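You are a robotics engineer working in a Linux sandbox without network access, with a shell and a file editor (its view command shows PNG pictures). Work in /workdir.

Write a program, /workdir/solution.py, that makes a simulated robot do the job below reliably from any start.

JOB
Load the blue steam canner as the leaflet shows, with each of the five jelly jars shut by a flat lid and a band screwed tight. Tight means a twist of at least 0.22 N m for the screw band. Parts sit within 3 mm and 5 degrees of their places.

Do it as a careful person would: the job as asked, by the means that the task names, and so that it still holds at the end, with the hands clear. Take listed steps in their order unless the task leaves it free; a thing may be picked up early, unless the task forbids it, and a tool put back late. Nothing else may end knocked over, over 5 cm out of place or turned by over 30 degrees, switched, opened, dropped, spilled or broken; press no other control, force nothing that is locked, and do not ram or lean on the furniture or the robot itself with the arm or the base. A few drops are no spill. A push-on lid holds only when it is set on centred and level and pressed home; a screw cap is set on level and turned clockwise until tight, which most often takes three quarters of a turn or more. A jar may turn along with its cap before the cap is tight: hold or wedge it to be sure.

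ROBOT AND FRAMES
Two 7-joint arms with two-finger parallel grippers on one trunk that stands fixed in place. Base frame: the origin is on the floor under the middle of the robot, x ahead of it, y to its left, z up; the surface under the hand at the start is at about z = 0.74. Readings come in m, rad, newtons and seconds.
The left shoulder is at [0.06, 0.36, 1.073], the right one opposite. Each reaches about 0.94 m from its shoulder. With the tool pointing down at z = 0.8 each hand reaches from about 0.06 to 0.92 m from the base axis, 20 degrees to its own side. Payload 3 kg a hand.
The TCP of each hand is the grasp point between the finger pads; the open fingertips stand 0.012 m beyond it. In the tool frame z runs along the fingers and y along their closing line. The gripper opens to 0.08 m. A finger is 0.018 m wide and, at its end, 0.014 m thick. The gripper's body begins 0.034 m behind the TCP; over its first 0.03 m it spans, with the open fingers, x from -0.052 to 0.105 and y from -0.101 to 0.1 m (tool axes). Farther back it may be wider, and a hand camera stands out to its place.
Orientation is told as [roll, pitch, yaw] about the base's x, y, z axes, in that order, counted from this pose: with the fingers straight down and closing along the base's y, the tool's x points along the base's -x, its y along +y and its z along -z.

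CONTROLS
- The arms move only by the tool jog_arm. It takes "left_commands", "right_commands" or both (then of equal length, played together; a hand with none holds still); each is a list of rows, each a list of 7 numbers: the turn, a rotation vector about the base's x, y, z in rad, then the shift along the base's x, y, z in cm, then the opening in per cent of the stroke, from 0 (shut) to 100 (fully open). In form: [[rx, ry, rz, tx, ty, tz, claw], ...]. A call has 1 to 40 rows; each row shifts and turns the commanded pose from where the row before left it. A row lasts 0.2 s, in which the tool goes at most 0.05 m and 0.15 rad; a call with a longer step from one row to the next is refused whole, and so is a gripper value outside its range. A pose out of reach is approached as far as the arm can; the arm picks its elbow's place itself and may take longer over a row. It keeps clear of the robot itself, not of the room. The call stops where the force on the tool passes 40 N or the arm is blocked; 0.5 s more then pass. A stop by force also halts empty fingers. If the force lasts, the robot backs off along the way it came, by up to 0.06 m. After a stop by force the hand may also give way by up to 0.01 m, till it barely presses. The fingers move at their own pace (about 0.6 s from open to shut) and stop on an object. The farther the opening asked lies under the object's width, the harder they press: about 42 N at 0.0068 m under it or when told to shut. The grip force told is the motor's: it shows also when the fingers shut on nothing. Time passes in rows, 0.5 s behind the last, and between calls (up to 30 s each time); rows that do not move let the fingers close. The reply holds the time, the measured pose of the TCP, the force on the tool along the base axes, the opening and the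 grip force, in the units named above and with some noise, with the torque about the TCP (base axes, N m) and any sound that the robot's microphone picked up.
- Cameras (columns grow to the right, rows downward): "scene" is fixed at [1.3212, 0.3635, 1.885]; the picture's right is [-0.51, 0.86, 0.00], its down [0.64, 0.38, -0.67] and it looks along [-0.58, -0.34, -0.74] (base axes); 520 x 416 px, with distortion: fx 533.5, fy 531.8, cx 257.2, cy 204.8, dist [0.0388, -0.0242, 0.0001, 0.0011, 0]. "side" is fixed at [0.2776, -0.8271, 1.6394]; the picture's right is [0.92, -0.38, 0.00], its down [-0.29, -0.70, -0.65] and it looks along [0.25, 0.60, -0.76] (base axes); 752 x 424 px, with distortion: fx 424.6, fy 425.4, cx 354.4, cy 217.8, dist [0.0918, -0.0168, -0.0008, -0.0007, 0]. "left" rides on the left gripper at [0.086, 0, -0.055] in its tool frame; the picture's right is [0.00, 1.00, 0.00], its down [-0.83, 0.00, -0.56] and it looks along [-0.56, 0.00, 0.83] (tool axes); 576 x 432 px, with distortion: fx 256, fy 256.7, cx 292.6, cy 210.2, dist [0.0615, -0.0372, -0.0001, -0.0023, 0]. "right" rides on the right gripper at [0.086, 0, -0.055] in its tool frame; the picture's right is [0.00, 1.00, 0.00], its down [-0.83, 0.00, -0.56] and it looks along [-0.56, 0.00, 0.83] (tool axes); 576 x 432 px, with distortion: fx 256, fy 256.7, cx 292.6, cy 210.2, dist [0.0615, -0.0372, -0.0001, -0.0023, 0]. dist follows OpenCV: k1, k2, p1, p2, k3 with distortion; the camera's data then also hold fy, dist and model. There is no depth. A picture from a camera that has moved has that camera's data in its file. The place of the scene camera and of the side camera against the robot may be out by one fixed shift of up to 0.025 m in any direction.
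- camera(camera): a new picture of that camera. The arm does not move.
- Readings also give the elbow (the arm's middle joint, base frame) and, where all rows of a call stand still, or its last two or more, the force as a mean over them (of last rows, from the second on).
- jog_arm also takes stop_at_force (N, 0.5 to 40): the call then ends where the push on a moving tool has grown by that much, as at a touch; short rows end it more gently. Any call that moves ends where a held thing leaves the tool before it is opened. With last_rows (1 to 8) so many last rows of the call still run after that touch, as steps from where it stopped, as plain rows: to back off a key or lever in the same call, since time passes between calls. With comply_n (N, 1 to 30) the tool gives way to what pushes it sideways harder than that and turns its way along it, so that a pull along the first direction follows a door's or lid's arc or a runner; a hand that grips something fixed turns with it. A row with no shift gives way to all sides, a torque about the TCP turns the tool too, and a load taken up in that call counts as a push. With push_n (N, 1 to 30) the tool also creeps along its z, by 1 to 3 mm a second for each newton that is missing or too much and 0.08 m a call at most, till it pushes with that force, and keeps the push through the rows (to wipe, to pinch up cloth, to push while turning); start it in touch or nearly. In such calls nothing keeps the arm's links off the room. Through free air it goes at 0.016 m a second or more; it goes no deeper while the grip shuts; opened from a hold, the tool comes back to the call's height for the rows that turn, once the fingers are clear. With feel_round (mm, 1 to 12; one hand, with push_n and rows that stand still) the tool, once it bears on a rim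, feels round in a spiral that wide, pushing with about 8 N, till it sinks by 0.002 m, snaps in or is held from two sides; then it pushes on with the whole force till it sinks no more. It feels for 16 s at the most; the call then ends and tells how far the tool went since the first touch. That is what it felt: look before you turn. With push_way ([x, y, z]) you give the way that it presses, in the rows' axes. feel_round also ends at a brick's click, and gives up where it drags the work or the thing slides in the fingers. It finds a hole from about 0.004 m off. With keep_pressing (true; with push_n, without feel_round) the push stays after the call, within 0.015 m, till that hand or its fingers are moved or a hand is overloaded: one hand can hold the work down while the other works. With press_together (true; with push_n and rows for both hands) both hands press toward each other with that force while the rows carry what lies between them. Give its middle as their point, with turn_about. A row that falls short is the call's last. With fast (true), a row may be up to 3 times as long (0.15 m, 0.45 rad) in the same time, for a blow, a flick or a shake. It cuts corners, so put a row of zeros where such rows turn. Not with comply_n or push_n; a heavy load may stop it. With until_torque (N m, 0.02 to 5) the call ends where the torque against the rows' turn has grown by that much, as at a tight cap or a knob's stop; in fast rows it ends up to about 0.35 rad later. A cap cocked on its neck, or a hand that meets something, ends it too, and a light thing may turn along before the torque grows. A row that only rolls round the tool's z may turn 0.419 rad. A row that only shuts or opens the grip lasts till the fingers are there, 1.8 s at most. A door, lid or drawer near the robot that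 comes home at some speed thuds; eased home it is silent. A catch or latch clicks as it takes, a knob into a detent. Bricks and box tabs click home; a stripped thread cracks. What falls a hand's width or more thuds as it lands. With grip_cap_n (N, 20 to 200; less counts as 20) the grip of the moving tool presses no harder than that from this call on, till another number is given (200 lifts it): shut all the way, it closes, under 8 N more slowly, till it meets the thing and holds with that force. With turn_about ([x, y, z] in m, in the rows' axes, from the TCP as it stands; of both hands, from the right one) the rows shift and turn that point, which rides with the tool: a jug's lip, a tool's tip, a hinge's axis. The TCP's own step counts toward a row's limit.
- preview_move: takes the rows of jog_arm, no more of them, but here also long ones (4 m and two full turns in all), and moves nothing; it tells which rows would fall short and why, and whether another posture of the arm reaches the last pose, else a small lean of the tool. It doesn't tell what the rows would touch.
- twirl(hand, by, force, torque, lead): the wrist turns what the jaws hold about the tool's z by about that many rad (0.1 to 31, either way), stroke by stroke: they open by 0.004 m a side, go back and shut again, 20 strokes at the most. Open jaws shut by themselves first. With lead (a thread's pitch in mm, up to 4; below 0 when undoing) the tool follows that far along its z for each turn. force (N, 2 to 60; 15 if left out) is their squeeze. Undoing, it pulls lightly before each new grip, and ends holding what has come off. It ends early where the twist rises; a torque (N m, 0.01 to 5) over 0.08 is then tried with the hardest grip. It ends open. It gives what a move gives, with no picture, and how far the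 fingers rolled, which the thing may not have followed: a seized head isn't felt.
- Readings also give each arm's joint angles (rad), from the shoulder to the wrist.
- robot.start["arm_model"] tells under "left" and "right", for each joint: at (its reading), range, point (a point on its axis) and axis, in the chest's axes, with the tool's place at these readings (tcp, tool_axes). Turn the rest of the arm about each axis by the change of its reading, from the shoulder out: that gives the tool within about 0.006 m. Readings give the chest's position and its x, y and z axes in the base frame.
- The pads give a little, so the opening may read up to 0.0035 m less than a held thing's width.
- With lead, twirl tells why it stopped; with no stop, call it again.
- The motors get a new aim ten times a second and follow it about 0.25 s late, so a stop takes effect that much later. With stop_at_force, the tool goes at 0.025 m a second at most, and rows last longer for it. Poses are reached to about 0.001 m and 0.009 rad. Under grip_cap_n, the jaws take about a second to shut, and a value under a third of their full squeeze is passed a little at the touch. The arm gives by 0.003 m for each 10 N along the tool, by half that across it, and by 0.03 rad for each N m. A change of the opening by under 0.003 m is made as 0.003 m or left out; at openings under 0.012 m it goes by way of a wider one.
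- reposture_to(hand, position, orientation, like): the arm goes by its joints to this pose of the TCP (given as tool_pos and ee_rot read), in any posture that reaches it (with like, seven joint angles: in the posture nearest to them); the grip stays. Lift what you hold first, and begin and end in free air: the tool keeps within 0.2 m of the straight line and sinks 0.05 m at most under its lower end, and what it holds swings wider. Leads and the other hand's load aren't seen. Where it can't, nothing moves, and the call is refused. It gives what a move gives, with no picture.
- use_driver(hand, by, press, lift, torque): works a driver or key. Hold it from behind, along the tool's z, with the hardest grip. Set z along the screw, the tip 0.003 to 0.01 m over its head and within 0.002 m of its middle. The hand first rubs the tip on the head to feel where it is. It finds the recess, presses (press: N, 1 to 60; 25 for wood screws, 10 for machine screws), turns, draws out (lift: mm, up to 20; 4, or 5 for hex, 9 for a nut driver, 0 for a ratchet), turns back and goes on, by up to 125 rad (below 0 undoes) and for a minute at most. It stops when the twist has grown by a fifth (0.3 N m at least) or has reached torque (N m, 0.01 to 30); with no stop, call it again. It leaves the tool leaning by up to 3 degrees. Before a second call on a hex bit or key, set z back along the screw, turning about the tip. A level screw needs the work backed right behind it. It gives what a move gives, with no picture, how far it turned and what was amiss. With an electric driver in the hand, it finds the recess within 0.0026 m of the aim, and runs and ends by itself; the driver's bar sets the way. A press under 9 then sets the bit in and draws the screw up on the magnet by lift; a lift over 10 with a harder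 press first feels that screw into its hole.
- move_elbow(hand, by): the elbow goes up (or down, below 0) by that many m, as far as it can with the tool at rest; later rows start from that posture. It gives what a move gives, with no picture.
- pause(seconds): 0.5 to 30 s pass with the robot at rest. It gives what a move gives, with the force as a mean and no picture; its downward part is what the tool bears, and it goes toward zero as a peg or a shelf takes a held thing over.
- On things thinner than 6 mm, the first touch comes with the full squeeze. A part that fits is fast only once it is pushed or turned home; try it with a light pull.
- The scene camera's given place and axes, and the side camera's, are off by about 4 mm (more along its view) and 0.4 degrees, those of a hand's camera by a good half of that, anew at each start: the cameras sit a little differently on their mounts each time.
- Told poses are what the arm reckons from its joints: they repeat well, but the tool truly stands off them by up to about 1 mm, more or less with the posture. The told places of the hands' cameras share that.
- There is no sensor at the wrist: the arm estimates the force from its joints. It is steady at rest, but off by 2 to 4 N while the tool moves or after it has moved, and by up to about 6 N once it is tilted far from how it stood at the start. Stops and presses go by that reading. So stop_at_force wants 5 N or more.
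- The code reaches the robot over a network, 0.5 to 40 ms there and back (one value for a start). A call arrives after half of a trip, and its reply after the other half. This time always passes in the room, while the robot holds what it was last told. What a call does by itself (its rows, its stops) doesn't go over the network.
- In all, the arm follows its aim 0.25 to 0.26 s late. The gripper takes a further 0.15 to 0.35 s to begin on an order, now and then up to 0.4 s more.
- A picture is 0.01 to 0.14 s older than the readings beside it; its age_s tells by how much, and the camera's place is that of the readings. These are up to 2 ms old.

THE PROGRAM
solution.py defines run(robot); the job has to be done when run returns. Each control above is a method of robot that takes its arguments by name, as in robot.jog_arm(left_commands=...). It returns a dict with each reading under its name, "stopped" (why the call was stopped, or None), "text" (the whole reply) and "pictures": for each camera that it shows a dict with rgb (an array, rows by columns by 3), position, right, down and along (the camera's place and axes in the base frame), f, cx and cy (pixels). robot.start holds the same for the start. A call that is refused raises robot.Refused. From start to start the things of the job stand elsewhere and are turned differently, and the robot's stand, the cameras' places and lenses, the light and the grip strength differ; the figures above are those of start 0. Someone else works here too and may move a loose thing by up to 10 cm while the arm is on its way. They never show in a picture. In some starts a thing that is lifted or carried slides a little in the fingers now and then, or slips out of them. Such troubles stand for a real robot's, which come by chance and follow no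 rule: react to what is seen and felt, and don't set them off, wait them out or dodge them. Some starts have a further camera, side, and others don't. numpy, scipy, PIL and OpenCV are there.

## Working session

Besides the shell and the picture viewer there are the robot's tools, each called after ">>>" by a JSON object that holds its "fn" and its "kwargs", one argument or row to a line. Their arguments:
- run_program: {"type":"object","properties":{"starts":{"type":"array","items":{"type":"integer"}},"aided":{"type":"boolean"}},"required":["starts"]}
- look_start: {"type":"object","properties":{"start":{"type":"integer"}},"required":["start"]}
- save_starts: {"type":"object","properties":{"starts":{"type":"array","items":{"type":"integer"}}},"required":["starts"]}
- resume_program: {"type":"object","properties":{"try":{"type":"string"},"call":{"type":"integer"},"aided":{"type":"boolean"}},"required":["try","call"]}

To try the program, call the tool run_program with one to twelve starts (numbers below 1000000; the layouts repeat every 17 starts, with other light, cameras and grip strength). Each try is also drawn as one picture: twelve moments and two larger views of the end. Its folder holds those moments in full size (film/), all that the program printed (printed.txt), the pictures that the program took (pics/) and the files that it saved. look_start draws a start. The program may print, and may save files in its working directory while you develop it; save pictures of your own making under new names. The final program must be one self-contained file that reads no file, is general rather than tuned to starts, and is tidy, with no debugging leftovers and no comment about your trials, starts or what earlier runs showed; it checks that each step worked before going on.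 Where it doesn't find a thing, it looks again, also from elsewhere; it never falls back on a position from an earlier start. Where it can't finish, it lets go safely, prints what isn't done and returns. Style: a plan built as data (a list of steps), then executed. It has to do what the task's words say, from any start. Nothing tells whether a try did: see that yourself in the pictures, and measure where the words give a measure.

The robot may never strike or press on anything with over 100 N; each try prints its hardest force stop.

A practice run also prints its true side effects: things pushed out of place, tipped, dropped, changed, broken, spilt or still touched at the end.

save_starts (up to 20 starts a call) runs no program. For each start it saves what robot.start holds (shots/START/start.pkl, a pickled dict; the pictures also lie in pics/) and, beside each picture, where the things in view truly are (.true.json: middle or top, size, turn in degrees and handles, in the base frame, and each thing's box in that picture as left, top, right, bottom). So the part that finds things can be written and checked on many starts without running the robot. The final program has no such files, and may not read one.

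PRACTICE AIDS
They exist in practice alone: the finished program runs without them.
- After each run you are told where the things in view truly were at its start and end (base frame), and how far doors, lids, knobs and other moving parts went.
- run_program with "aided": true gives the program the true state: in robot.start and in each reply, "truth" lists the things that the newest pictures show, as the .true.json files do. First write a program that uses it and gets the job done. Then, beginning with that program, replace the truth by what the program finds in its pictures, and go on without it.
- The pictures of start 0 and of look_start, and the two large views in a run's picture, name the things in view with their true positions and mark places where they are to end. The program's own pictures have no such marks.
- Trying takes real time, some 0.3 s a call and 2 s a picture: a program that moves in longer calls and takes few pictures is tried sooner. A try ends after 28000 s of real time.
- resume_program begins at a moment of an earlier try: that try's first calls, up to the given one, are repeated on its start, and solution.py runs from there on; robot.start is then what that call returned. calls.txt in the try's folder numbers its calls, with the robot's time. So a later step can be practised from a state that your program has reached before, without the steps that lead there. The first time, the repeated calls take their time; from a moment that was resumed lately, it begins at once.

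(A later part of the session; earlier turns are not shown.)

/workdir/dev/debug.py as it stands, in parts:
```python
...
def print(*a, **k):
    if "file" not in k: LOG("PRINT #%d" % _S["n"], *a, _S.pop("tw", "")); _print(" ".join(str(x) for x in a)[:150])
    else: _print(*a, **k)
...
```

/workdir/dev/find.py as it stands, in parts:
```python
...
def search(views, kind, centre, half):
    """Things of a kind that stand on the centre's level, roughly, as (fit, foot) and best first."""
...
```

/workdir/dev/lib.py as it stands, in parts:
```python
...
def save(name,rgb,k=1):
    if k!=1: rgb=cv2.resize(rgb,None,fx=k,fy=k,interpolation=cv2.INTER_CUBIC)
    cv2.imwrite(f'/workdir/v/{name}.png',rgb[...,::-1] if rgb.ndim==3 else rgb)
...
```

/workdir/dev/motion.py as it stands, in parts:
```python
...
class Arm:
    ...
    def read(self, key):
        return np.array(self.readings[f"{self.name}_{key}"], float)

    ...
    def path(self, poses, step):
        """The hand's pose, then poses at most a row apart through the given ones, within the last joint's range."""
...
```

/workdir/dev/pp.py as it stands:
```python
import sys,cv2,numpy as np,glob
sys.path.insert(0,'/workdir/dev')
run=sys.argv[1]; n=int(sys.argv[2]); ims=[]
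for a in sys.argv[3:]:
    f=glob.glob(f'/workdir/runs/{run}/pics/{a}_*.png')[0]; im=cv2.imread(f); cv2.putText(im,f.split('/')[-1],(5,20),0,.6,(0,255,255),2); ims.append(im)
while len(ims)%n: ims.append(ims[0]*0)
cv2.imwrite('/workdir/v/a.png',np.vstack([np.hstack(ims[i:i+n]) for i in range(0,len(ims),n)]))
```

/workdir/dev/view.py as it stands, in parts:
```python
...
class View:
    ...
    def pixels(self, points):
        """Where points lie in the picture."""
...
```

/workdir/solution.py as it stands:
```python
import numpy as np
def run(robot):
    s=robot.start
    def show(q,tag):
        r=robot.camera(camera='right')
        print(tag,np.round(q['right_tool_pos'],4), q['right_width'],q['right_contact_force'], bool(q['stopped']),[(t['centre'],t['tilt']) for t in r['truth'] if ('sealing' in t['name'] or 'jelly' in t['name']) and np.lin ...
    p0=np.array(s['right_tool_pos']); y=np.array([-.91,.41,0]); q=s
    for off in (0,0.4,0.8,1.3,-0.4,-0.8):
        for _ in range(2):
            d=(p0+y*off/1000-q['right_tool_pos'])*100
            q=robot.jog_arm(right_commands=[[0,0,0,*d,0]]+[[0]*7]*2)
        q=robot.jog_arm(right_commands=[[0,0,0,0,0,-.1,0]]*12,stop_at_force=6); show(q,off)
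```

```bash
cd /workdir; cat > dev/x11.py <<'E'
import numpy as np, time
def run(robot):
    rng=np.random.default_rng(1); S={'q':robot.start}
    robot.camera(camera='right')
    def T(name): return min([t for t in S['q']['truth'] if name in t['name']],key=lambda t:np.linalg.norm(np.array(t['centre'])-(0.683,0.063,0.81)))
    def go(p,op,spin=0.0,n=1):
        d=(np.array(p)-S['q']['right_tool_pos'])*100
        S['q']=robot.jog_arm(right_commands=[[0,0,spin/n,*(d/n),op]]*n+[[0]*6+[op]]*2)
    def grip(op): S['q']=robot.jog_arm(right_commands=[[0]*6+[op]],grip_cap_n=20 if op==0 else 200)
    def off(): return np.linalg.norm(np.array(T('sealing')['centre'][:2])-T('jelly')['centre'][:2])*1e3
    go((0.6832,0.0626,0.8252),0); grip(72)
    res={}
    for k in range(200):
        for tries in range(6):
            if off()<1.6 and T('sealing')['tilt']<2: break
            j=np.array(T('jelly')['centre']); l=np.array(T('sealing')['centre'])
            if l[2]<0.805: print('fell off',k); break
            go((*l[:2],0.84),75); go((*l[:2],l[2]+0.0105),75); grip(0); go((*l[:2],0.829),0); go((*j[:2],0.829),0); go((*j[:2],0.8255),0); grip(72)
        l=np.array(T('sealing')['centre']); j=np.array(T('jelly')['centre'])
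        if l[2]<0.805: break
        h=(4,6,7.5,9.5)[k%4]
        go((*l[:2],0.8232),72); grip(0)
        z=S['q']['right_tool_pos'][2]; p=(*(j[:2]+rng.normal(0,0.0006,2)),z+h/1000)
        go(p,0); fall=T('sealing')['centre'][2]-0.813; grip(72); go(S['q']['right_tool_pos'],72)
        res.setdefault(h,[]).append((off(),fall*1e3))
    for h,v in res.items():
        v=np.array(v); print(h,len(v),'fall',v[:,1].mean().round(1),np.sort(v[:,0]).round(0)[-12:])
E
cp dev/x11.py solution.py; awk '$4=="camera"{n++; print n, $0}' runs/052_start321/calls.txt | sed -n 34,46p | tr '\n' ';'; ls runs/052_start321/pics | grep png | tail -n +5 | awk '{print NR,$0}' | sed -n 34,100p | tr '\n' ';'; sed -n 135,160p runs/052_start321/calls.txt | tr '\n' ';'
```

```text
34 127 234.1 s camera;35 135 244.8 s camera;36 137 247.9 s camera;37 139 249.3 s camera;38 153 270.8 s camera;39 156 276.1 s camera;40 158 278.9 s camera;41 160 282.1 s camera;42 163 288.4 s camera;43 165 291.5 s camera;44 167 303.9 s camera;45 169 308.7 s camera;46 170 308.8 s camera;34 153_left.png;35 161_left.png;36 164_left.png;37 166_left.png;38 181_left.png;39 185_right.png;40 187_right.png;41 189_right.png;42 192_left.png;43 195_left.png;44 197_left.png;45 200_left.png;46 201_left.png;47 204_right.png;48 207_right.png;49 209_right.png;50 216_left.png;51 219_right.png;52 221_right.png;53 223_right.png;54 226_left.png;55 229_left.png;56 231_left.png;57 233_left.png;58 234_left.png;59 237_left.png;60 239_left.png;61 247_left.png;62 250_right.png;63 252_right.png;64 254_right.png;65 258_left.png;66 260_left.png;67 262_left.png;68 264_left.png;69 265_left.png;70 269_right.png;71 271_right.png;72 273_right.png;73 275_right.png;74 283_left.png;75 286_right.png;76 288_right.png;77 290_right.png;78 294_left.png;79 296_left.png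;80 298_left.png;81 300_left.png;82 301_left.png;83 303_left.png;84 306_left.png;85 308_left.png;86 310_left.png;87 312_left.png;88 314_left.png;89 330_left.png;90 333_right.png;91 336_right.png;92 338_right.png;93 341_left.png;94 343_left.png;95 345_left.png;96 347_left.png;97 348_left.png;98 351_left.png;99 353_left.png;100 361_left.png;135 244.8 s camera;136 247.9 s jog_arm;137 247.9 s camera;138 249.3 s jog_arm;139 249.3 s camera;140 250.5 s jog_arm;141 251.6 s jog_arm;142 253.7 s jog_arm;143 255.3 s jog_arm;144 256.7 s jog_arm;145 257.8 s jog_arm;146 258.9 s jog_arm;147 260.1 s jog_arm;148 261.2 s jog_arm;149 262.3 s jog_arm;150 266.2 s jog_arm;151 268.3 s reposture_to;152 270.8 s jog_arm;153 270.8 s camera;154 273.4 s jog_arm;155 276.1 s jog_arm;156 276.1 s camera;157 278.9 s jog_arm;158 278.9 s camera;159 282.1 s jog_arm;160 282.1 s camera;
```

>>> {"fn": "resume_program", "kwargs": {
  "try": "052_start310",
  "call": 194,
  "aided": true
}}

```text
start 310: the program ran to its end; ended at 1607 s after 1108 calls; force stops 0; side effects: none; picture: runs/056_start310/film.png
truly, at the start (base frame, m): canner pan middle [0.66, 0.01, 0.759], turned -90.0 degrees; jar rack middle [0.691, -0.326, 0.771], turned -88.0 degrees; small jelly jar middle [0.483, 0.482, 0.769], turned -124.0 degrees; flat sealing lid middle [0.446, -0.147, 0.76], turned -90.0 degrees; small jelly jar middle [0.536, 0.378, 0.769], turned -13.0 degrees; flat sealing lid middle [0.446, -0.21, 0.76], turned -90.0 degrees; small jelly jar middle [0.474, 0.263, 0.769], turned 25.0 degrees; flat sealing lid middle [0.445, -0.273, 0.76], turned -90.0 degrees; small jelly jar middle [0.483, 0.101, 0.769], turned -67.0 degrees; flat sealing lid middle [0.445, -0.336, 0.76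], turned -90.0 degrees; small jelly jar middle [0.613, 0.192, 0.769], turned 129.0 degrees; flat sealing lid middle [0.444, -0.399, 0.76], turned -90.0 degrees; glass canner dome middle [0.735, 0.387, 0.787], turned -65.0 degrees; dial thermometer middle [0.454, 0.021, 0.752], turned 163.0 degrees; screw band middle [0.48, -0.066, 0.746], turned -96.0 degrees; screw band middle [0.526, -0.212, 0.746], turned -93.0 degrees
truly, at the end (base frame, m): canner pan middle [0.66, 0.01, 0.759], turned -90.0 degrees; jar rack middle [0.662, 0.008, 0.775], turned -58.0 degrees; small jelly jar middle [0.677, -0.051, 0.784], turned -179.0 degrees; flat sealing lid middle [0.686, 0.064, 0.813], turned -124.0 degrees; small jelly jar middle [0.72, 0.003, 0.784], turned 23.0 degrees; flat sealing lid middle [0.446, -0.21, 0.76], turned -90.0 degrees; small jelly jar middle [0.611, -0.024, 0.784], turned 61.0 degrees; flat sealing lid middle [0.445, -0.273, 0.76], turned -90.0 degrees; small jelly jar middle [0.685, 0.064, 0.784], turned -99.0 degrees; flat sealing lid middle [0.445, -0.336, 0.76], turned -90.0 degrees; small jelly jar middle [0.616, 0.046, 0.784], turned 147.0 degrees; flat sealing lid middle [0.72, 0.003, 0.813], turned -103.0 degrees; glass canner dome middle [0.735, 0.387, 0.787], turned -65.0 degrees; dial thermometer middle [0.454, 0.021, 0.752], turned 163.0 degrees; screw band middle [0.48, -0.066, 0.746], turned -96.0 degrees; screw band middle [0.526, -0.212, 0.746], turned -93.0 degrees
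4 50 fall 3.7 [1. 1. 1. 1. 1. 1. 1. 1. 1. 1. 1. 1.]
6 50 fall 5.5 [1. 1. 1. 1. 1. 1. 1. 1. 1. 2. 6. 7.]
7.5 50 fall 7.1 [1. 1. 1. 1. 1. 1. 1. 1. 1. 1. 1. 4.]
9.5 50 fall 9.0 [ 1.  1.  1.  2.  3.  3.  4.  5.  6.  7.  7. 14.]
```

```bash
cd /workdir/runs; python3 - <<'E'
import glob,re,numpy as np,collections
for f in sorted(glob.glob('0*/log.txt')):
    for l in open(f):
        g=re.search(r'lower lid .* at \[\s*\S+\s+\S+\s+(\S+?)\s*\] left (\S+) true .* z(\S+) yaw \S+ tilt (\d+)',l)
        if g:
            s=float(g[1])-float(g[3]); d=0.012-float(g[2])/1e3+float(g[1])-(0.8258 if f>='036' else 0.8275)
            if (f>='036' and s>0.0065) or (f<'036' and s>0.0125) or int(g[4])>4: print(f[:-8],'below tcp %.1f'%(s*1e3),'tilt',g[4])
        if 'PRINT' in l and re.search(r'lid \d',l) and ('slipped' in l or 'left the tool' in l): print(f[:-8],l[:130].strip())
E
grep -h -E " slide (jar|band|dome|rack|shut)" 0[34]*/log.txt | grep true | python3 -c "
import sys,re
v=[]
for l in sys.stdin:
    g=re.search(r'slide (\D+) (\S+) true \[\s*(\S+)\s+(\S+)\s+(\S+?)\s*\]',l)
    if g and abs(float(g[5]))>1.5 and abs(float(g[5]))<30 and abs(float(g[3]))<20: v.append((g[1],float(g[5]),float(g[3]),float(g[4])))
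print(sorted(v))"
cd ..; python3 dev/pp.py 052_start321 3 164 166 181 185 192 195 197 200 201 314 330 347
```

```text
012_start0 807.6 PRINT #429 lid 3 on its jar: the right arm was stopped in row 8 (right hand): the held thing left the tool; the commanded p
019_start1 below tcp 14.9 tilt 0
021_start10 415.8 PRINT #236 lid 3 on its jar: the right arm was stopped in row 9 (right hand): the held thing left the tool; the commanded p
021_start10 below tcp 13.1 tilt 179
022_start10 571.4 PRINT #317 lid 5 on its jar: the right arm was stopped in row 2 (right hand): the held thing left the tool; the commanded p
022_start10 below tcp 12.8 tilt 0
033_start55 481.6 PRINT #283 lid 5 on its jar: the right arm was stopped in row 3 (right hand): the held thing left the tool; the commanded p
033_start57 477.0 PRINT #268 lid 2 on its jar: the right arm was stopped in row 18 (right hand): the held thing left the tool; the commanded
033_start61 314.7 PRINT #185 lid 2 on its jar: the right arm was stopped in row 17 (right hand): the held thing left the tool; the commanded
033_start66 below tcp 13.3 tilt 0
037_start59 below tcp 12.6 tilt 0
037_start59 below tcp 12.4 tilt 0
037_start59 below tcp 12.5 tilt 0
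037_start59 below tcp 12.9 tilt 0
[('band', -2.7, -1.2, 0.3), ('band', -2.7, 0.5, -0.2), ('band', -2.6, -2.1, 0.1), ('band', -2.4, -1.4, 0.8), ('band', -2.3, -0.4, -0.3), ('band', -1.9, -1.1, -0.3), ('band', -1.8, -0.7, -0.5), ('band', -1.7, -0.3, 0.1), ('dome', -2.0, -0.1, -1.0), ('dome', -1.7, 1.0, 0.2), ('jar', -6.3, 0.0, -0.4), ('jar', -5.6, -0.8, -0.8), ('jar', -1.7, -0.1, 0.5), ('rack', -6.7, 1.0, 0.0), ('rack', -4.4, 0.0, 1.2), ('rack', -4.2, -0.2, -0.9), ('rack', -3.9, -0.3, 0.1), ('rack', -3.1, 0.0, 1.4), ('rack', -2.7, 0.4, 0.0), ('rack', -2.1, 0.2, 0.0), ('rack', -2.0, 0.7, 1.1), ('rack', -1.6, 0.1, -0.2), ('shut jar', -2.6, -0.1, 0.4), ('shut jar', -2.3, -0.9, -0.7), ('shut jar', -2.1, -0.5, -0.5), ('shut jar', -2.1, 0.0, 0.3), ('shut jar', -2.0, -0.6, 0.0), ('shut jar', -2.0, 0.7, -0.3), ('shut jar', -1.9, 0.3, 0.1), ('shut jar', -1.8, 1.6, 0.0), ('shut jar', -1.7, -0.4, 1.7), ('shut jar', -1.7, 0.9, 0.6), ('shut jar', -1.6, -0.5, 0.4), ('shut jar', -1.6, -0.1, -0.4), ('shut jar', -1.6, 0.0, 0.7)]
```

View /workdir/v/a.png

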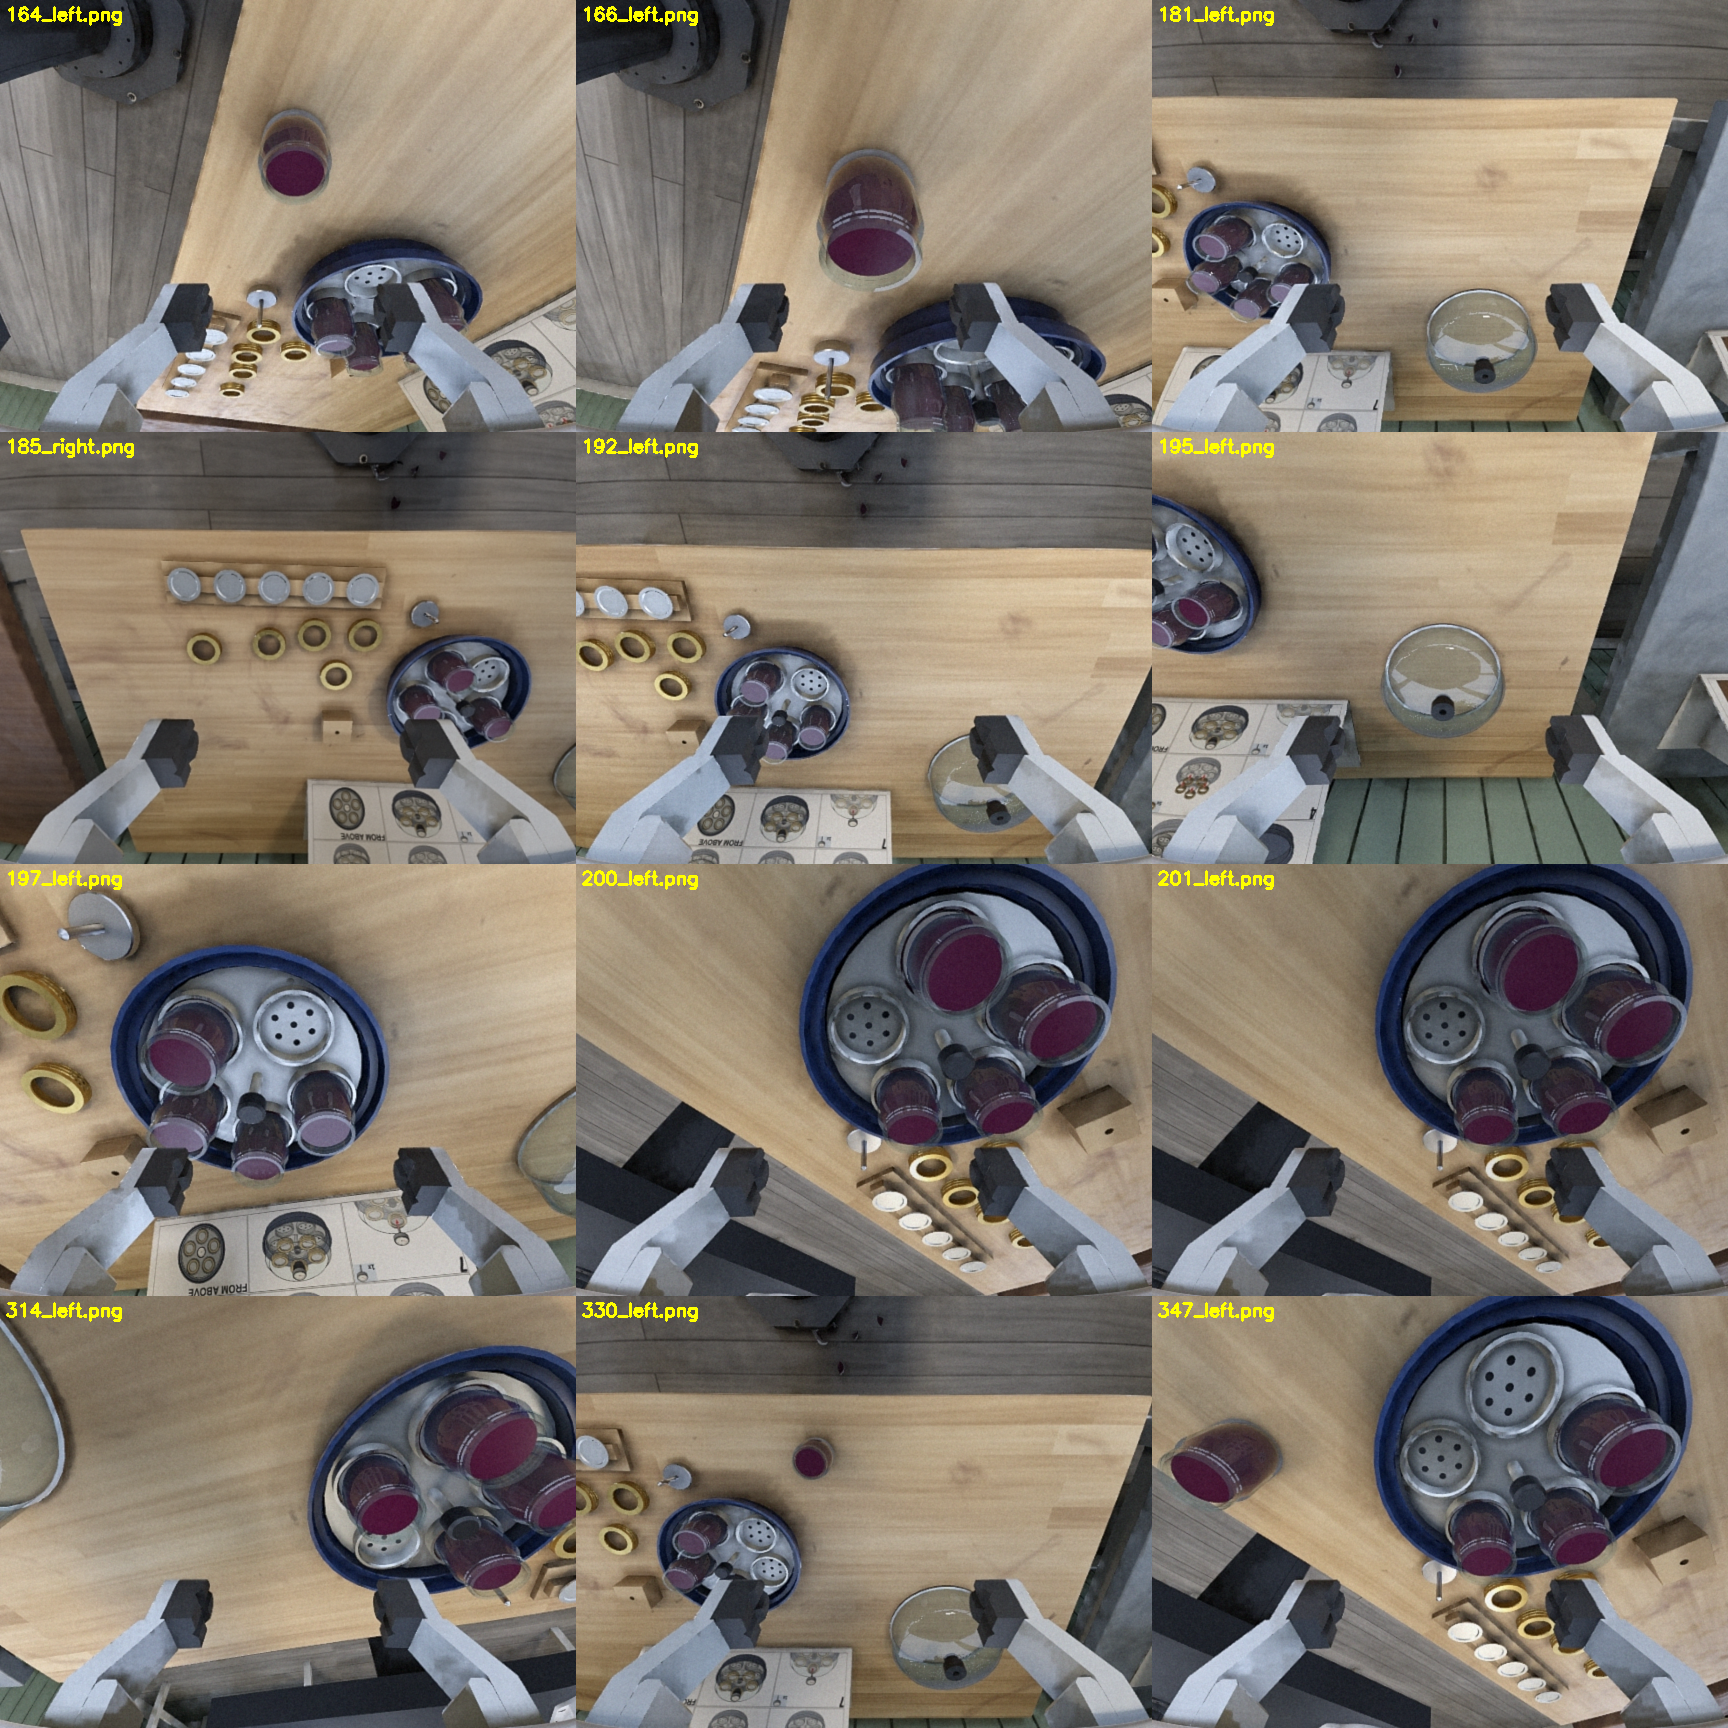

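```bash
cd /workdir; cat > dev/x10.py <<'E'
import numpy as np
def run(robot):
    s=robot.start; robot.camera(camera='right')
    def show(q,tag):
        print(tag,np.round(q['right_tool_pos'],4), q['right_width'],q['right_grip_force'],q['right_contact_force'], bool(q['stopped']),[(t['centre'],t['tilt']) for t in q['truth'] if ('sealing' in t['name'] or 'jelly' in t['name']) and np.linalg.norm(np.array(t['centre'][:2])-q['right_tool_pos'][:2])<0.04])
    p0=np.array(s['right_tool_pos']); y=np.array([-.91,.41,0]); q=s
    for op in (44.8,45.1,45.4,45.7,46.0,46.3):
        q=robot.jog_arm(right_commands=[[0]*6+[0]]*2,grip_cap_n=20)
        q=robot.jog_arm(right_commands=[[0]*6+[op/.8]]*2); show(q,op)
        q=robot.jog_arm(right_commands=[[0,0,0,0,0,-.1,op/.8]]*9,stop_at_force=6); show(q,'  down')
        d=(p0-q['right_tool_pos'])*100
        q=robot.jog_arm(right_commands=[[0,0,0,*d,op/.8]]+[[0]*6+[op/.8]]*2)
E
cp dev/x10.py solution.py
```

```text
(no output)
```

>>> {"fn": "resume_program", "kwargs": {
  "try": "052_start310",
  "call": 194,
  "aided": true
}}

```text
start 310: the program ran to its end; ended at 366 s after 25 calls; force stops 0; side effects: none; picture: runs/057_start310/film.png
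truly, at the start (base frame, m): canner pan middle [0.66, 0.01, 0.759], turned -90.0 degrees; jar rack middle [0.691, -0.326, 0.771], turned -88.0 degrees; small jelly jar middle [0.483, 0.482, 0.769], turned -124.0 degrees; flat sealing lid middle [0.446, -0.147, 0.76], turned -90.0 degrees; small jelly jar middle [0.536, 0.378, 0.769], turned -13.0 degrees; flat sealing lid middle [0.446, -0.21, 0.76], turned -90.0 degrees; small jelly jar middle [0.474, 0.263, 0.769], turned 25.0 degrees; flat sealing lid middle [0.445, -0.273, 0.76], turned -90.0 degrees; small jelly jar middle [0.483, 0.101, 0.769], turned -67.0 degrees; flat sealing lid middle [0.445, -0.336, 0.76], turned -90.0 degrees; small jelly jar middle [0.613, 0.192, 0.769], turned 129.0 degrees; flat sealing lid middle [0.444, -0.399, 0.76], turned -90.0 degrees; glass canner dome middle [0.735, 0.387, 0.787], turned -65.0 degrees; dial thermometer middle [0.454, 0.021, 0.752], turned 163.0 degrees; screw band middle [0.48, -0.066, 0.746], turned -96.0 degrees; screw band middle [0.526, -0.212, 0.746], turned -93.0 degrees
truly, at the end (base frame, m): canner pan middle [0.66, 0.01, 0.759], turned -90.0 degrees; jar rack middle [0.66, 0.009, 0.775], turned -57.0 degrees; small jelly jar middle [0.676, -0.049, 0.784], turned -178.0 degrees; flat sealing lid middle [0.714, 0.059, 0.777], turned 148.0 degrees; small jelly jar middle [0.72, 0.004, 0.784], turned 24.0 degrees; flat sealing lid middle [0.446, -0.21, 0.76], turned -90.0 degrees; small jelly jar middle [0.61, -0.025, 0.784], turned 63.0 degrees; flat sealing lid middle [0.445, -0.273, 0.76], turned -90.0 degrees; small jelly jar middle [0.682, 0.065, 0.784], turned -91.0 degrees; flat sealing lid middle [0.445, -0.336, 0.76], turned -90.0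 degrees; small jelly jar middle [0.614, 0.046, 0.784], turned 148.0 degrees; flat sealing lid middle [0.719, 0.004, 0.813], turned -102.0 degrees; glass canner dome middle [0.735, 0.387, 0.787], turned -65.0 degrees; dial thermometer middle [0.454, 0.021, 0.752], turned 163.0 degrees; screw band middle [0.48, -0.066, 0.746], turned -96.0 degrees; screw band middle [0.526, -0.212, 0.746], turned -93.0 degrees
44.8 [0.6832 0.062  0.8259] 0.0464 0.2 [-0.2, 0.8, 2.2] False [([0.683, 0.062, 0.813], 0), ([0.683, 0.063, 0.784], 0)]
  down [0.6834 0.0619 0.817 ] 0.0464 0.0 [0.6, 0.6, 1.9] False [([0.683, 0.062, 0.813], 0), ([0.683, 0.063, 0.784], 0)]
45.1 [0.6824 0.0621 0.8267] 0.045 0.1 [-0.3, 1.1, -0.1] False [([0.684, 0.064, 0.813], 0), ([0.684, 0.064, 0.784], 0)]
  down [0.6837 0.0626 0.8267] 0.045 0.0 [-0.4, -0.2, 1.0] True [([0.685, 0.064, 0.813], 0), ([0.684, 0.064, 0.784], 0)]
45.4 [0.6817 0.0624 0.8275] 0.0457 0.1 [-0.9, -0.5, 0.3] False [([0.685, 0.068, 0.816], 8), ([0.683, 0.064, 0.784], 0)]
  down [0.6825 0.0617 0.8252] 0.0457 0.0 [-0.5, 0.4, 0.5] True [([0.713, 0.057, 0.781], 78), ([0.682, 0.065, 0.784], 0)]
45.7 [0.6828 0.0624 0.8262] 0.0461 0.0 [-1.5, 0.0, 0.3] False [([0.713, 0.057, 0.777], 77), ([0.682, 0.065, 0.784], 0)]
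  down [0.6832 0.0626 0.8253] 0.0461 0.1 [-1.1, 0.4, 1.3] True [([0.713, 0.057, 0.777], 77), ([0.682, 0.065, 0.784], 0)]
46.0 [0.6826 0.0617 0.8262] 0.0464 0.0 [-2.3, 0.7, 0.6] False [([0.713, 0.057, 0.777], 77), ([0.682, 0.065, 0.784], 0)]
  down [0.683  0.062  0.8249] 0.0464 0.0 [-2.3, 0.4, 1.9] True [([0.713, 0.057, 0.777], 77), ([0.682, 0.065, 0.784], 0)]
46.3 [0.6828 0.0621 0.826 ] 0.0468 0.1 [-1.5, 0.6, 0.7] False [([0.713, 0.057, 0.777], 77), ([0.682, 0.065, 0.784], 0)]
  down [0.6832 0.0621 0.8251] 0.0464 0.0 [-1.1, 0.4, 1.4] True [([0.713, 0.059, 0.777], 78), ([0.682, 0.065, 0.784], 0)]
```

```bash
cd /workdir; cat > dev/x11.py <<'E'
import numpy as np, time
from scipy.spatial.transform import Rotation as R
def run(robot):
    rng=np.random.default_rng(2); S={'q':robot.start}
    robot.camera(camera='right')
    def T(name,p): return min([t for t in S['q']['truth'] if name in t['name']],key=lambda t:np.linalg.norm(np.array(t['centre'])-p))
    def C(name,p): return np.array(T(name,p)['centre'])
    def go(ps,op,step=.045,roll=0.0):
        rows=[]; cur=np.array(S['q']['right_tool_pos'])
        for p in ps:
            d=np.array(p)-cur; n=int(np.linalg.norm(d)/step)+1; rows+=[[0,0,0,*(d/n*100),op]]*n; cur=np.array(p)
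        w=(R.from_euler('xyz',[roll,0,1.145])*R.from_euler('xyz',S['q']['right_ee_rot']).inv()).as_rotvec()
        rows+=[[0]*6+[op]]
        rows=[[*(w/len(rows)),*r[3:]] for r in rows]
        S['q']=robot.jog_arm(right_commands=rows+[[0]*6+[op]]*2)
    def grip(op): S['q']=robot.jog_arm(right_commands=[[0]*6+[op]],grip_cap_n=20 if op==0 else 200)
    def up(z): return (*S['q']['right_tool_pos'][:2],z)
    J=np.array((0.683,0.063,0.81)); slots=[np.array((0.446,y,0.76)) for y in (-0.147,-0.21,-0.273,-0.336)]
    res={}; slot=slots.pop(0)
    variants=[('wide',72.5,0.005,0),('narrow',59.3,0.005,0),('narrow6',59.3,0.0062,0)]
    try:
      for k in range(210):
        name,op,g,roll=variants[k%3]
        if k:
            l=C('sealing',slot); go([up(0.87),(*l[:2],0.87),(*l[:2],0.79)],72); go([(*l[:2],0.758+g)],72,.01); grip(0)
        j=C('jelly',J); p=(*(j[:2]+rng.normal(0,0.0005,2)),0.8255)
        go([up(0.87),(*j[:2],0.87),(*j[:2],0.832)],0); go([p],0)
        fall=C('sealing',J)[2]-0.813; grip(op); go([up(0.85)],op,.01); grip(72)
        l=C('sealing',J); j=C('jelly',J); off=np.linalg.norm((l-j)[:2])*1e3
        res.setdefault(name,[]).append((off,fall*1e3))
        if l[2]<0.805 or off>30: print('fell off',k,name); slot=slots.pop(0); continue
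        go([(*l[:2],0.85),(*l[:2],l[2]+0.0105)],72,.01); grip(0)
        go([up(0.87),(*slot[:2],0.87),(*slot[:2],0.78)],0)
        l=C('sealing',slot); go([S['q']['right_tool_pos']+slot-l+(0,0,.001)],0); grip(72)
        if T('sealing',slot)['tilt']>3 or abs(C('sealing',slot)[2]-.76)>.002: print('lost',k); slot=slots.pop(0)
    except IndexError: pass
    for h,v in res.items():
        v=np.array(v); print(h,len(v),'fall',v[:,1].mean().round(1),np.sort(v[:,0]).round(0)[-14:])
E
cp dev/x11.py solution.py
```

```text
(no output)
```

>>> {"fn": "resume_program", "kwargs": {
  "try": "052_start310",
  "call": 194,
  "aided": true
}}

```text
start 310: the program ran to its end; ended at 406 s after 43 calls; force stops 0; side effects: none; picture: runs/058_start310/film.png
truly, at the start (base frame, m): canner pan middle [0.66, 0.01, 0.759], turned -90.0 degrees; jar rack middle [0.691, -0.326, 0.771], turned -88.0 degrees; small jelly jar middle [0.483, 0.482, 0.769], turned -124.0 degrees; flat sealing lid middle [0.446, -0.147, 0.76], turned -90.0 degrees; small jelly jar middle [0.536, 0.378, 0.769], turned -13.0 degrees; flat sealing lid middle [0.446, -0.21, 0.76], turned -90.0 degrees; small jelly jar middle [0.474, 0.263, 0.769], turned 25.0 degrees; flat sealing lid middle [0.445, -0.273, 0.76], turned -90.0 degrees; small jelly jar middle [0.483, 0.101, 0.769], turned -67.0 degrees; flat sealing lid middle [0.445, -0.336, 0.76], turned -90.0 degrees; small jelly jar middle [0.613, 0.192, 0.769], turned 129.0 degrees; flat sealing lid middle [0.444, -0.399, 0.76], turned -90.0 degrees; glass canner dome middle [0.735, 0.387, 0.787], turned -65.0 degrees; dial thermometer middle [0.454, 0.021, 0.752], turned 163.0 degrees; screw band middle [0.48, -0.066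, 0.746], turned -96.0 degrees; screw band middle [0.526, -0.212, 0.746], turned -93.0 degrees
truly, at the end (base frame, m): canner pan middle [0.66, 0.01, 0.759], turned -90.0 degrees; jar rack middle [0.661, 0.008, 0.775], turned -58.0 degrees; small jelly jar middle [0.677, -0.05, 0.784], turned -178.0 degrees; flat sealing lid middle [0.669, 0.028, 0.773], turned -67.0 degrees; small jelly jar middle [0.72, 0.004, 0.784], turned 24.0 degrees; flat sealing lid middle [0.733, 0.054, 0.767], turned -77.0 degrees; small jelly jar middle [0.611, -0.025, 0.784], turned 62.0 degrees; flat sealing lid middle [0.673, 0.025, 0.776], turned -90.0 degrees; small jelly jar middle [0.684, 0.07, 0.785], turned -145.0 degrees; flat sealing lid middle [0.672, 0.022, 0.782], turned -81.0 degrees; small jelly jar middle [0.613, 0.047, 0.784], turned 149.0 degrees; flat sealing lid middle [0.719, 0.004, 0.813], turned -102.0 degrees; glass canner dome middle [0.735, 0.387, 0.787], turned -65.0 degrees; dial thermometer middle [0.454, 0.021, 0.752], turned 163.0 degrees; screw band middle [0.48, -0.066, 0.746], turned -96.0 degrees; screw band middle [0.526, -0.212, 0.746], turned -93.0 degrees
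fell off 1 narrow
fell off 2 narrow6
fell off 3 wide
fell off 4 narrow
wide 2 fall 9.0 [ 0. 48.]
narrow 2 fall 10.0 [49. 50.]
narrow6 1 fall 8.0 [46.]
```

```bash
cd /workdir; python3 - <<'E'
s=open('dev/x11.py').read()
s=s.replace("S['q']=robot.jog_arm(right_commands=rows+[[0]*6+[op]]*2)","S['q']=q=robot.jog_arm(right_commands=rows+[[0]*6+[op]]*2); print(np.round(ps[-1],4),q['right_tool_pos'],q['right_width'],(q['stopped'] or '')[:40],C('jelly',J),T('jelly',J)['tilt'],C('sealing',q['right_tool_pos']))").replace("range(210)","range(2)")
open('solution.py','w').write(s)
E
```

```text
(no output)
```

>>> {"fn": "resume_program", "kwargs": {
  "try": "052_start310",
  "call": 194,
  "aided": true
}}

```text
start 310: the program ran to its end; ended at 367 s after 24 calls; force stops 0; side effects: none; picture: runs/059_start310/film.png
truly, at the start (base frame, m): canner pan middle [0.66, 0.01, 0.759], turned -90.0 degrees; jar rack middle [0.691, -0.326, 0.771], turned -88.0 degrees; small jelly jar middle [0.483, 0.482, 0.769], turned -124.0 degrees; flat sealing lid middle [0.446, -0.147, 0.76], turned -90.0 degrees; small jelly jar middle [0.536, 0.378, 0.769], turned -13.0 degrees; flat sealing lid middle [0.446, -0.21, 0.76], turned -90.0 degrees; small jelly jar middle [0.474, 0.263, 0.769], turned 25.0 degrees; flat sealing lid middle [0.445, -0.273, 0.76], turned -90.0 degrees; small jelly jar middle [0.483, 0.101, 0.769], turned -67.0 degrees; flat sealing lid middle [0.445, -0.336, 0.76], turned -90.0 degrees; small jelly jar middle [0.613, 0.192, 0.769], turned 129.0 degrees; flat sealing lid middle [0.444, -0.399, 0.76], turned -90.0 degrees; glass canner dome middle [0.735, 0.387, 0.787], turned -65.0 degrees; dial thermometer middle [0.454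, 0.021, 0.752], turned 163.0 degrees; screw band middle [0.48, -0.066, 0.746], turned -96.0 degrees; screw band middle [0.526, -0.212, 0.746], turned -93.0 degrees
truly, at the end (base frame, m): canner pan middle [0.66, 0.01, 0.759], turned -90.0 degrees; jar rack middle [0.661, 0.008, 0.775], turned -58.0 degrees; small jelly jar middle [0.677, -0.05, 0.784], turned -179.0 degrees; flat sealing lid middle [0.446, -0.148, 0.76], turned -117.0 degrees; small jelly jar middle [0.72, 0.004, 0.784], turned 24.0 degrees; flat sealing lid middle [0.446, -0.21, 0.76], turned -90.0 degrees; small jelly jar middle [0.611, -0.025, 0.784], turned 62.0 degrees; flat sealing lid middle [0.445, -0.273, 0.76], turned -90.0 degrees; small jelly jar middle [0.683, 0.063, 0.784], turned -133.0 degrees; flat sealing lid middle [0.445, -0.336, 0.76], turned -90.0 degrees; small jelly jar middle [0.614, 0.047, 0.784], turned 147.0 degrees; flat sealing lid middle [0.719, 0.003, 0.813], turned -102.0 degrees; glass canner dome middle [0.735, 0.387, 0.787], turned -65.0 degrees; dial thermometer middle [0.454, 0.021, 0.752], turned 163.0 degrees; screw band middle [0.48, -0.066, 0.746], turned -96.0 degrees; screw band middle [0.526, -0.212, 0.746], turned -93.0 degrees
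[0.683 0.063 0.832] [0.6828, 0.063, 0.8317] 0.0443  [0.683 0.063 0.784] 0 [0.683 0.063 0.828]
[0.6831 0.0627 0.8255] [0.6837, 0.0624, 0.8257] 0.0443  [0.683 0.063 0.784] 0 [0.684 0.062 0.822]
[0.6837 0.0626 0.85  ] [0.6831, 0.0626, 0.8508] 0.0583  [0.683 0.063 0.784] 0 [0.683 0.064 0.813]
[0.683  0.064  0.8235] [0.6835, 0.064, 0.8234] 0.0583  [0.683 0.063 0.784] 0 [0.683 0.064 0.813]
[ 0.446 -0.147  0.78 ] [0.446, -0.1463, 0.7797] 0.0443  [0.683 0.063 0.784] 0 [ 0.446 -0.146  0.769]
[ 0.446  -0.1473  0.7717] [0.4456, -0.1473, 0.7719] 0.0443  [0.683 0.063 0.784] 0 [ 0.446 -0.147  0.762]
[ 0.445 -0.147  0.79 ] [0.4451, -0.1471, 0.7898] 0.0572  [0.683 0.063 0.784] 0 [ 0.445 -0.147  0.76 ]
[ 0.445 -0.147  0.763] [0.445, -0.147, 0.7632] 0.0572  [0.683 0.063 0.784] 0 [ 0.445 -0.147  0.76 ]
[0.683 0.063 0.832] [0.6833, 0.0627, 0.8319] 0.0443  [0.683 0.063 0.784] 0 [0.683 0.062 0.829]
[0.6828 0.0618 0.8255] [0.6829, 0.0616, 0.8258] 0.0443  [0.683 0.063 0.784] 0 [0.683 0.061 0.822]
[0.6829 0.0616 0.85  ] [0.6831, 0.0616, 0.85] 0.0475  [0.683 0.063 0.784] 0 [0.683 0.062 0.813]
[0.683  0.062  0.8235] [0.6825, 0.062, 0.8237] 0.0572  [0.683 0.063 0.784] 0 [0.683 0.062 0.813]
[ 0.446 -0.147  0.78 ] [0.446, -0.1463, 0.7801] 0.0443  [0.683 0.063 0.784] 0 [ 0.446 -0.146  0.769]
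[ 0.446  -0.1473  0.7721] [0.4459, -0.148, 0.7719] 0.0443  [0.683 0.063 0.784] 0 [ 0.446 -0.148  0.761]
wide 1 fall 9.0 [1.]
narrow 1 fall 9.0 [1.]
```

```bash
cd /workdir; python3 - <<'E'
s=open('dev/x11.py').read()
s=s.replace("go([(*l[:2],0.85),(*l[:2],l[2]+0.0105)],72,.01); grip(0)","go([(*l[:2],0.85),(*l[:2],l[2]+0.0113)],72,.01); grip(0); go([up(0.835)],0,.002)")
s=s.replace("        j=C('jelly',J); p=","        if T('jelly',J)['tilt']>1: print('jar tilted',k); break\n        j=C('jelly',J); p=")
open('solution.py','w').write(s); open('dev/x11.py','w').write(s)
E
```

```text
(no output)
```

>>> {"fn": "resume_program", "kwargs": {
  "try": "052_start310",
  "call": 194,
  "aided": true
}}

```text
start 310: the program ran to its end; ended at 351 s after 15 calls; force stops 0; side effects: jc flat is still touched; picture: runs/060_start310/film.png
truly, at the start (base frame, m): canner pan middle [0.66, 0.01, 0.759], turned -90.0 degrees; jar rack middle [0.691, -0.326, 0.771], turned -88.0 degrees; small jelly jar middle [0.483, 0.482, 0.769], turned -124.0 degrees; flat sealing lid middle [0.446, -0.147, 0.76], turned -90.0 degrees; small jelly jar middle [0.536, 0.378, 0.769], turned -13.0 degrees; flat sealing lid middle [0.446, -0.21, 0.76], turned -90.0 degrees; small jelly jar middle [0.474, 0.263, 0.769], turned 25.0 degrees; flat sealing lid middle [0.445, -0.273, 0.76], turned -90.0 degrees; small jelly jar middle [0.483, 0.101, 0.769], turned -67.0 degrees; flat sealing lid middle [0.445, -0.336, 0.76], turned -90.0 degrees; small jelly jar middle [0.613, 0.192, 0.769], turned 129.0 degrees; flat sealing lid middle [0.444, -0.399, 0.76], turned -90.0 degrees; glass canner dome middle [0.735, 0.387, 0.787], turned -65.0 degrees; dial thermometer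 middle [0.454, 0.021, 0.752], turned 163.0 degrees; screw band middle [0.48, -0.066, 0.746], turned -96.0 degrees; screw band middle [0.526, -0.212, 0.746], turned -93.0 degrees
truly, at the end (base frame, m): canner pan middle [0.66, 0.01, 0.759], turned -90.0 degrees; jar rack middle [0.661, 0.008, 0.775], turned -58.0 degrees; small jelly jar middle [0.677, -0.05, 0.784], turned -178.0 degrees; flat sealing lid middle [0.446, -0.147, 0.76], turned -115.0 degrees; small jelly jar middle [0.72, 0.004, 0.784], turned 24.0 degrees; flat sealing lid middle [0.446, -0.21, 0.76], turned -90.0 degrees; small jelly jar middle [0.611, -0.025, 0.784], turned 62.0 degrees; flat sealing lid middle [0.445, -0.273, 0.76], turned -90.0 degrees; small jelly jar middle [0.682, 0.063, 0.792], turned -100.0 degrees; flat sealing lid middle [0.445, -0.336, 0.76], turned -90.0 degrees; small jelly jar middle [0.613, 0.046, 0.784], turned 148.0 degrees; flat sealing lid middle [0.719, 0.003, 0.813], turned -102.0 degrees; glass canner dome middle [0.735, 0.387, 0.787], turned -65.0 degrees; dial thermometer middle [0.454, 0.021, 0.752], turned 163.0 degrees; screw band middle [0.48, -0.066, 0.746], turned -96.0 degrees; screw band middle [0.526, -0.212, 0.746], turned -93.0 degrees
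jar tilted 1
wide 1 fall 9.0 [0.]
```

```bash
cd /workdir; python3 - <<'E'
import sys; sys.path.insert(0,'dev')
from dv import *
fs=sorted(glob.glob('runs/051_start2*/c*_lid-2_lower.pkl'))[:1]+sorted(glob.glob('runs/051_start2*/c*_lid-2_approach.pkl'))[:1]
ims=[]
for f in fs:
    p,v=C('/workdir/'+f); w=p['state']['right_width']
    k=9; im=cv2.resize(v.picture['rgb'],None,fx=k,fy=k,interpolation=cv2.INTER_CUBIC)
    for z in np.arange(-0.012,0.0121,0.004):
        u,t=(v.pixels(v.tcp+v.tool@np.array([0.009,-w/2,z]))+.5)*k-.5
        cv2.circle(im,(int(u),int(t)),3,(0,255,0) if abs(z)>1e-5 else (255,0,0),-1)
    u,t=((v.pixels(v.tcp+v.tool@np.array([0,-w/2,0])))*k).astype(int)
    ims.append(np.clip(im[t-380:t+380,u-380:u+380]*1.5,0,255).astype(np.uint8))
save('a',np.hstack(ims),1)
E
```

```text
Traceback (most recent call last):
  File "<stdin>", line 13, in <module>
ValueError: need at least one array to concatenate
```

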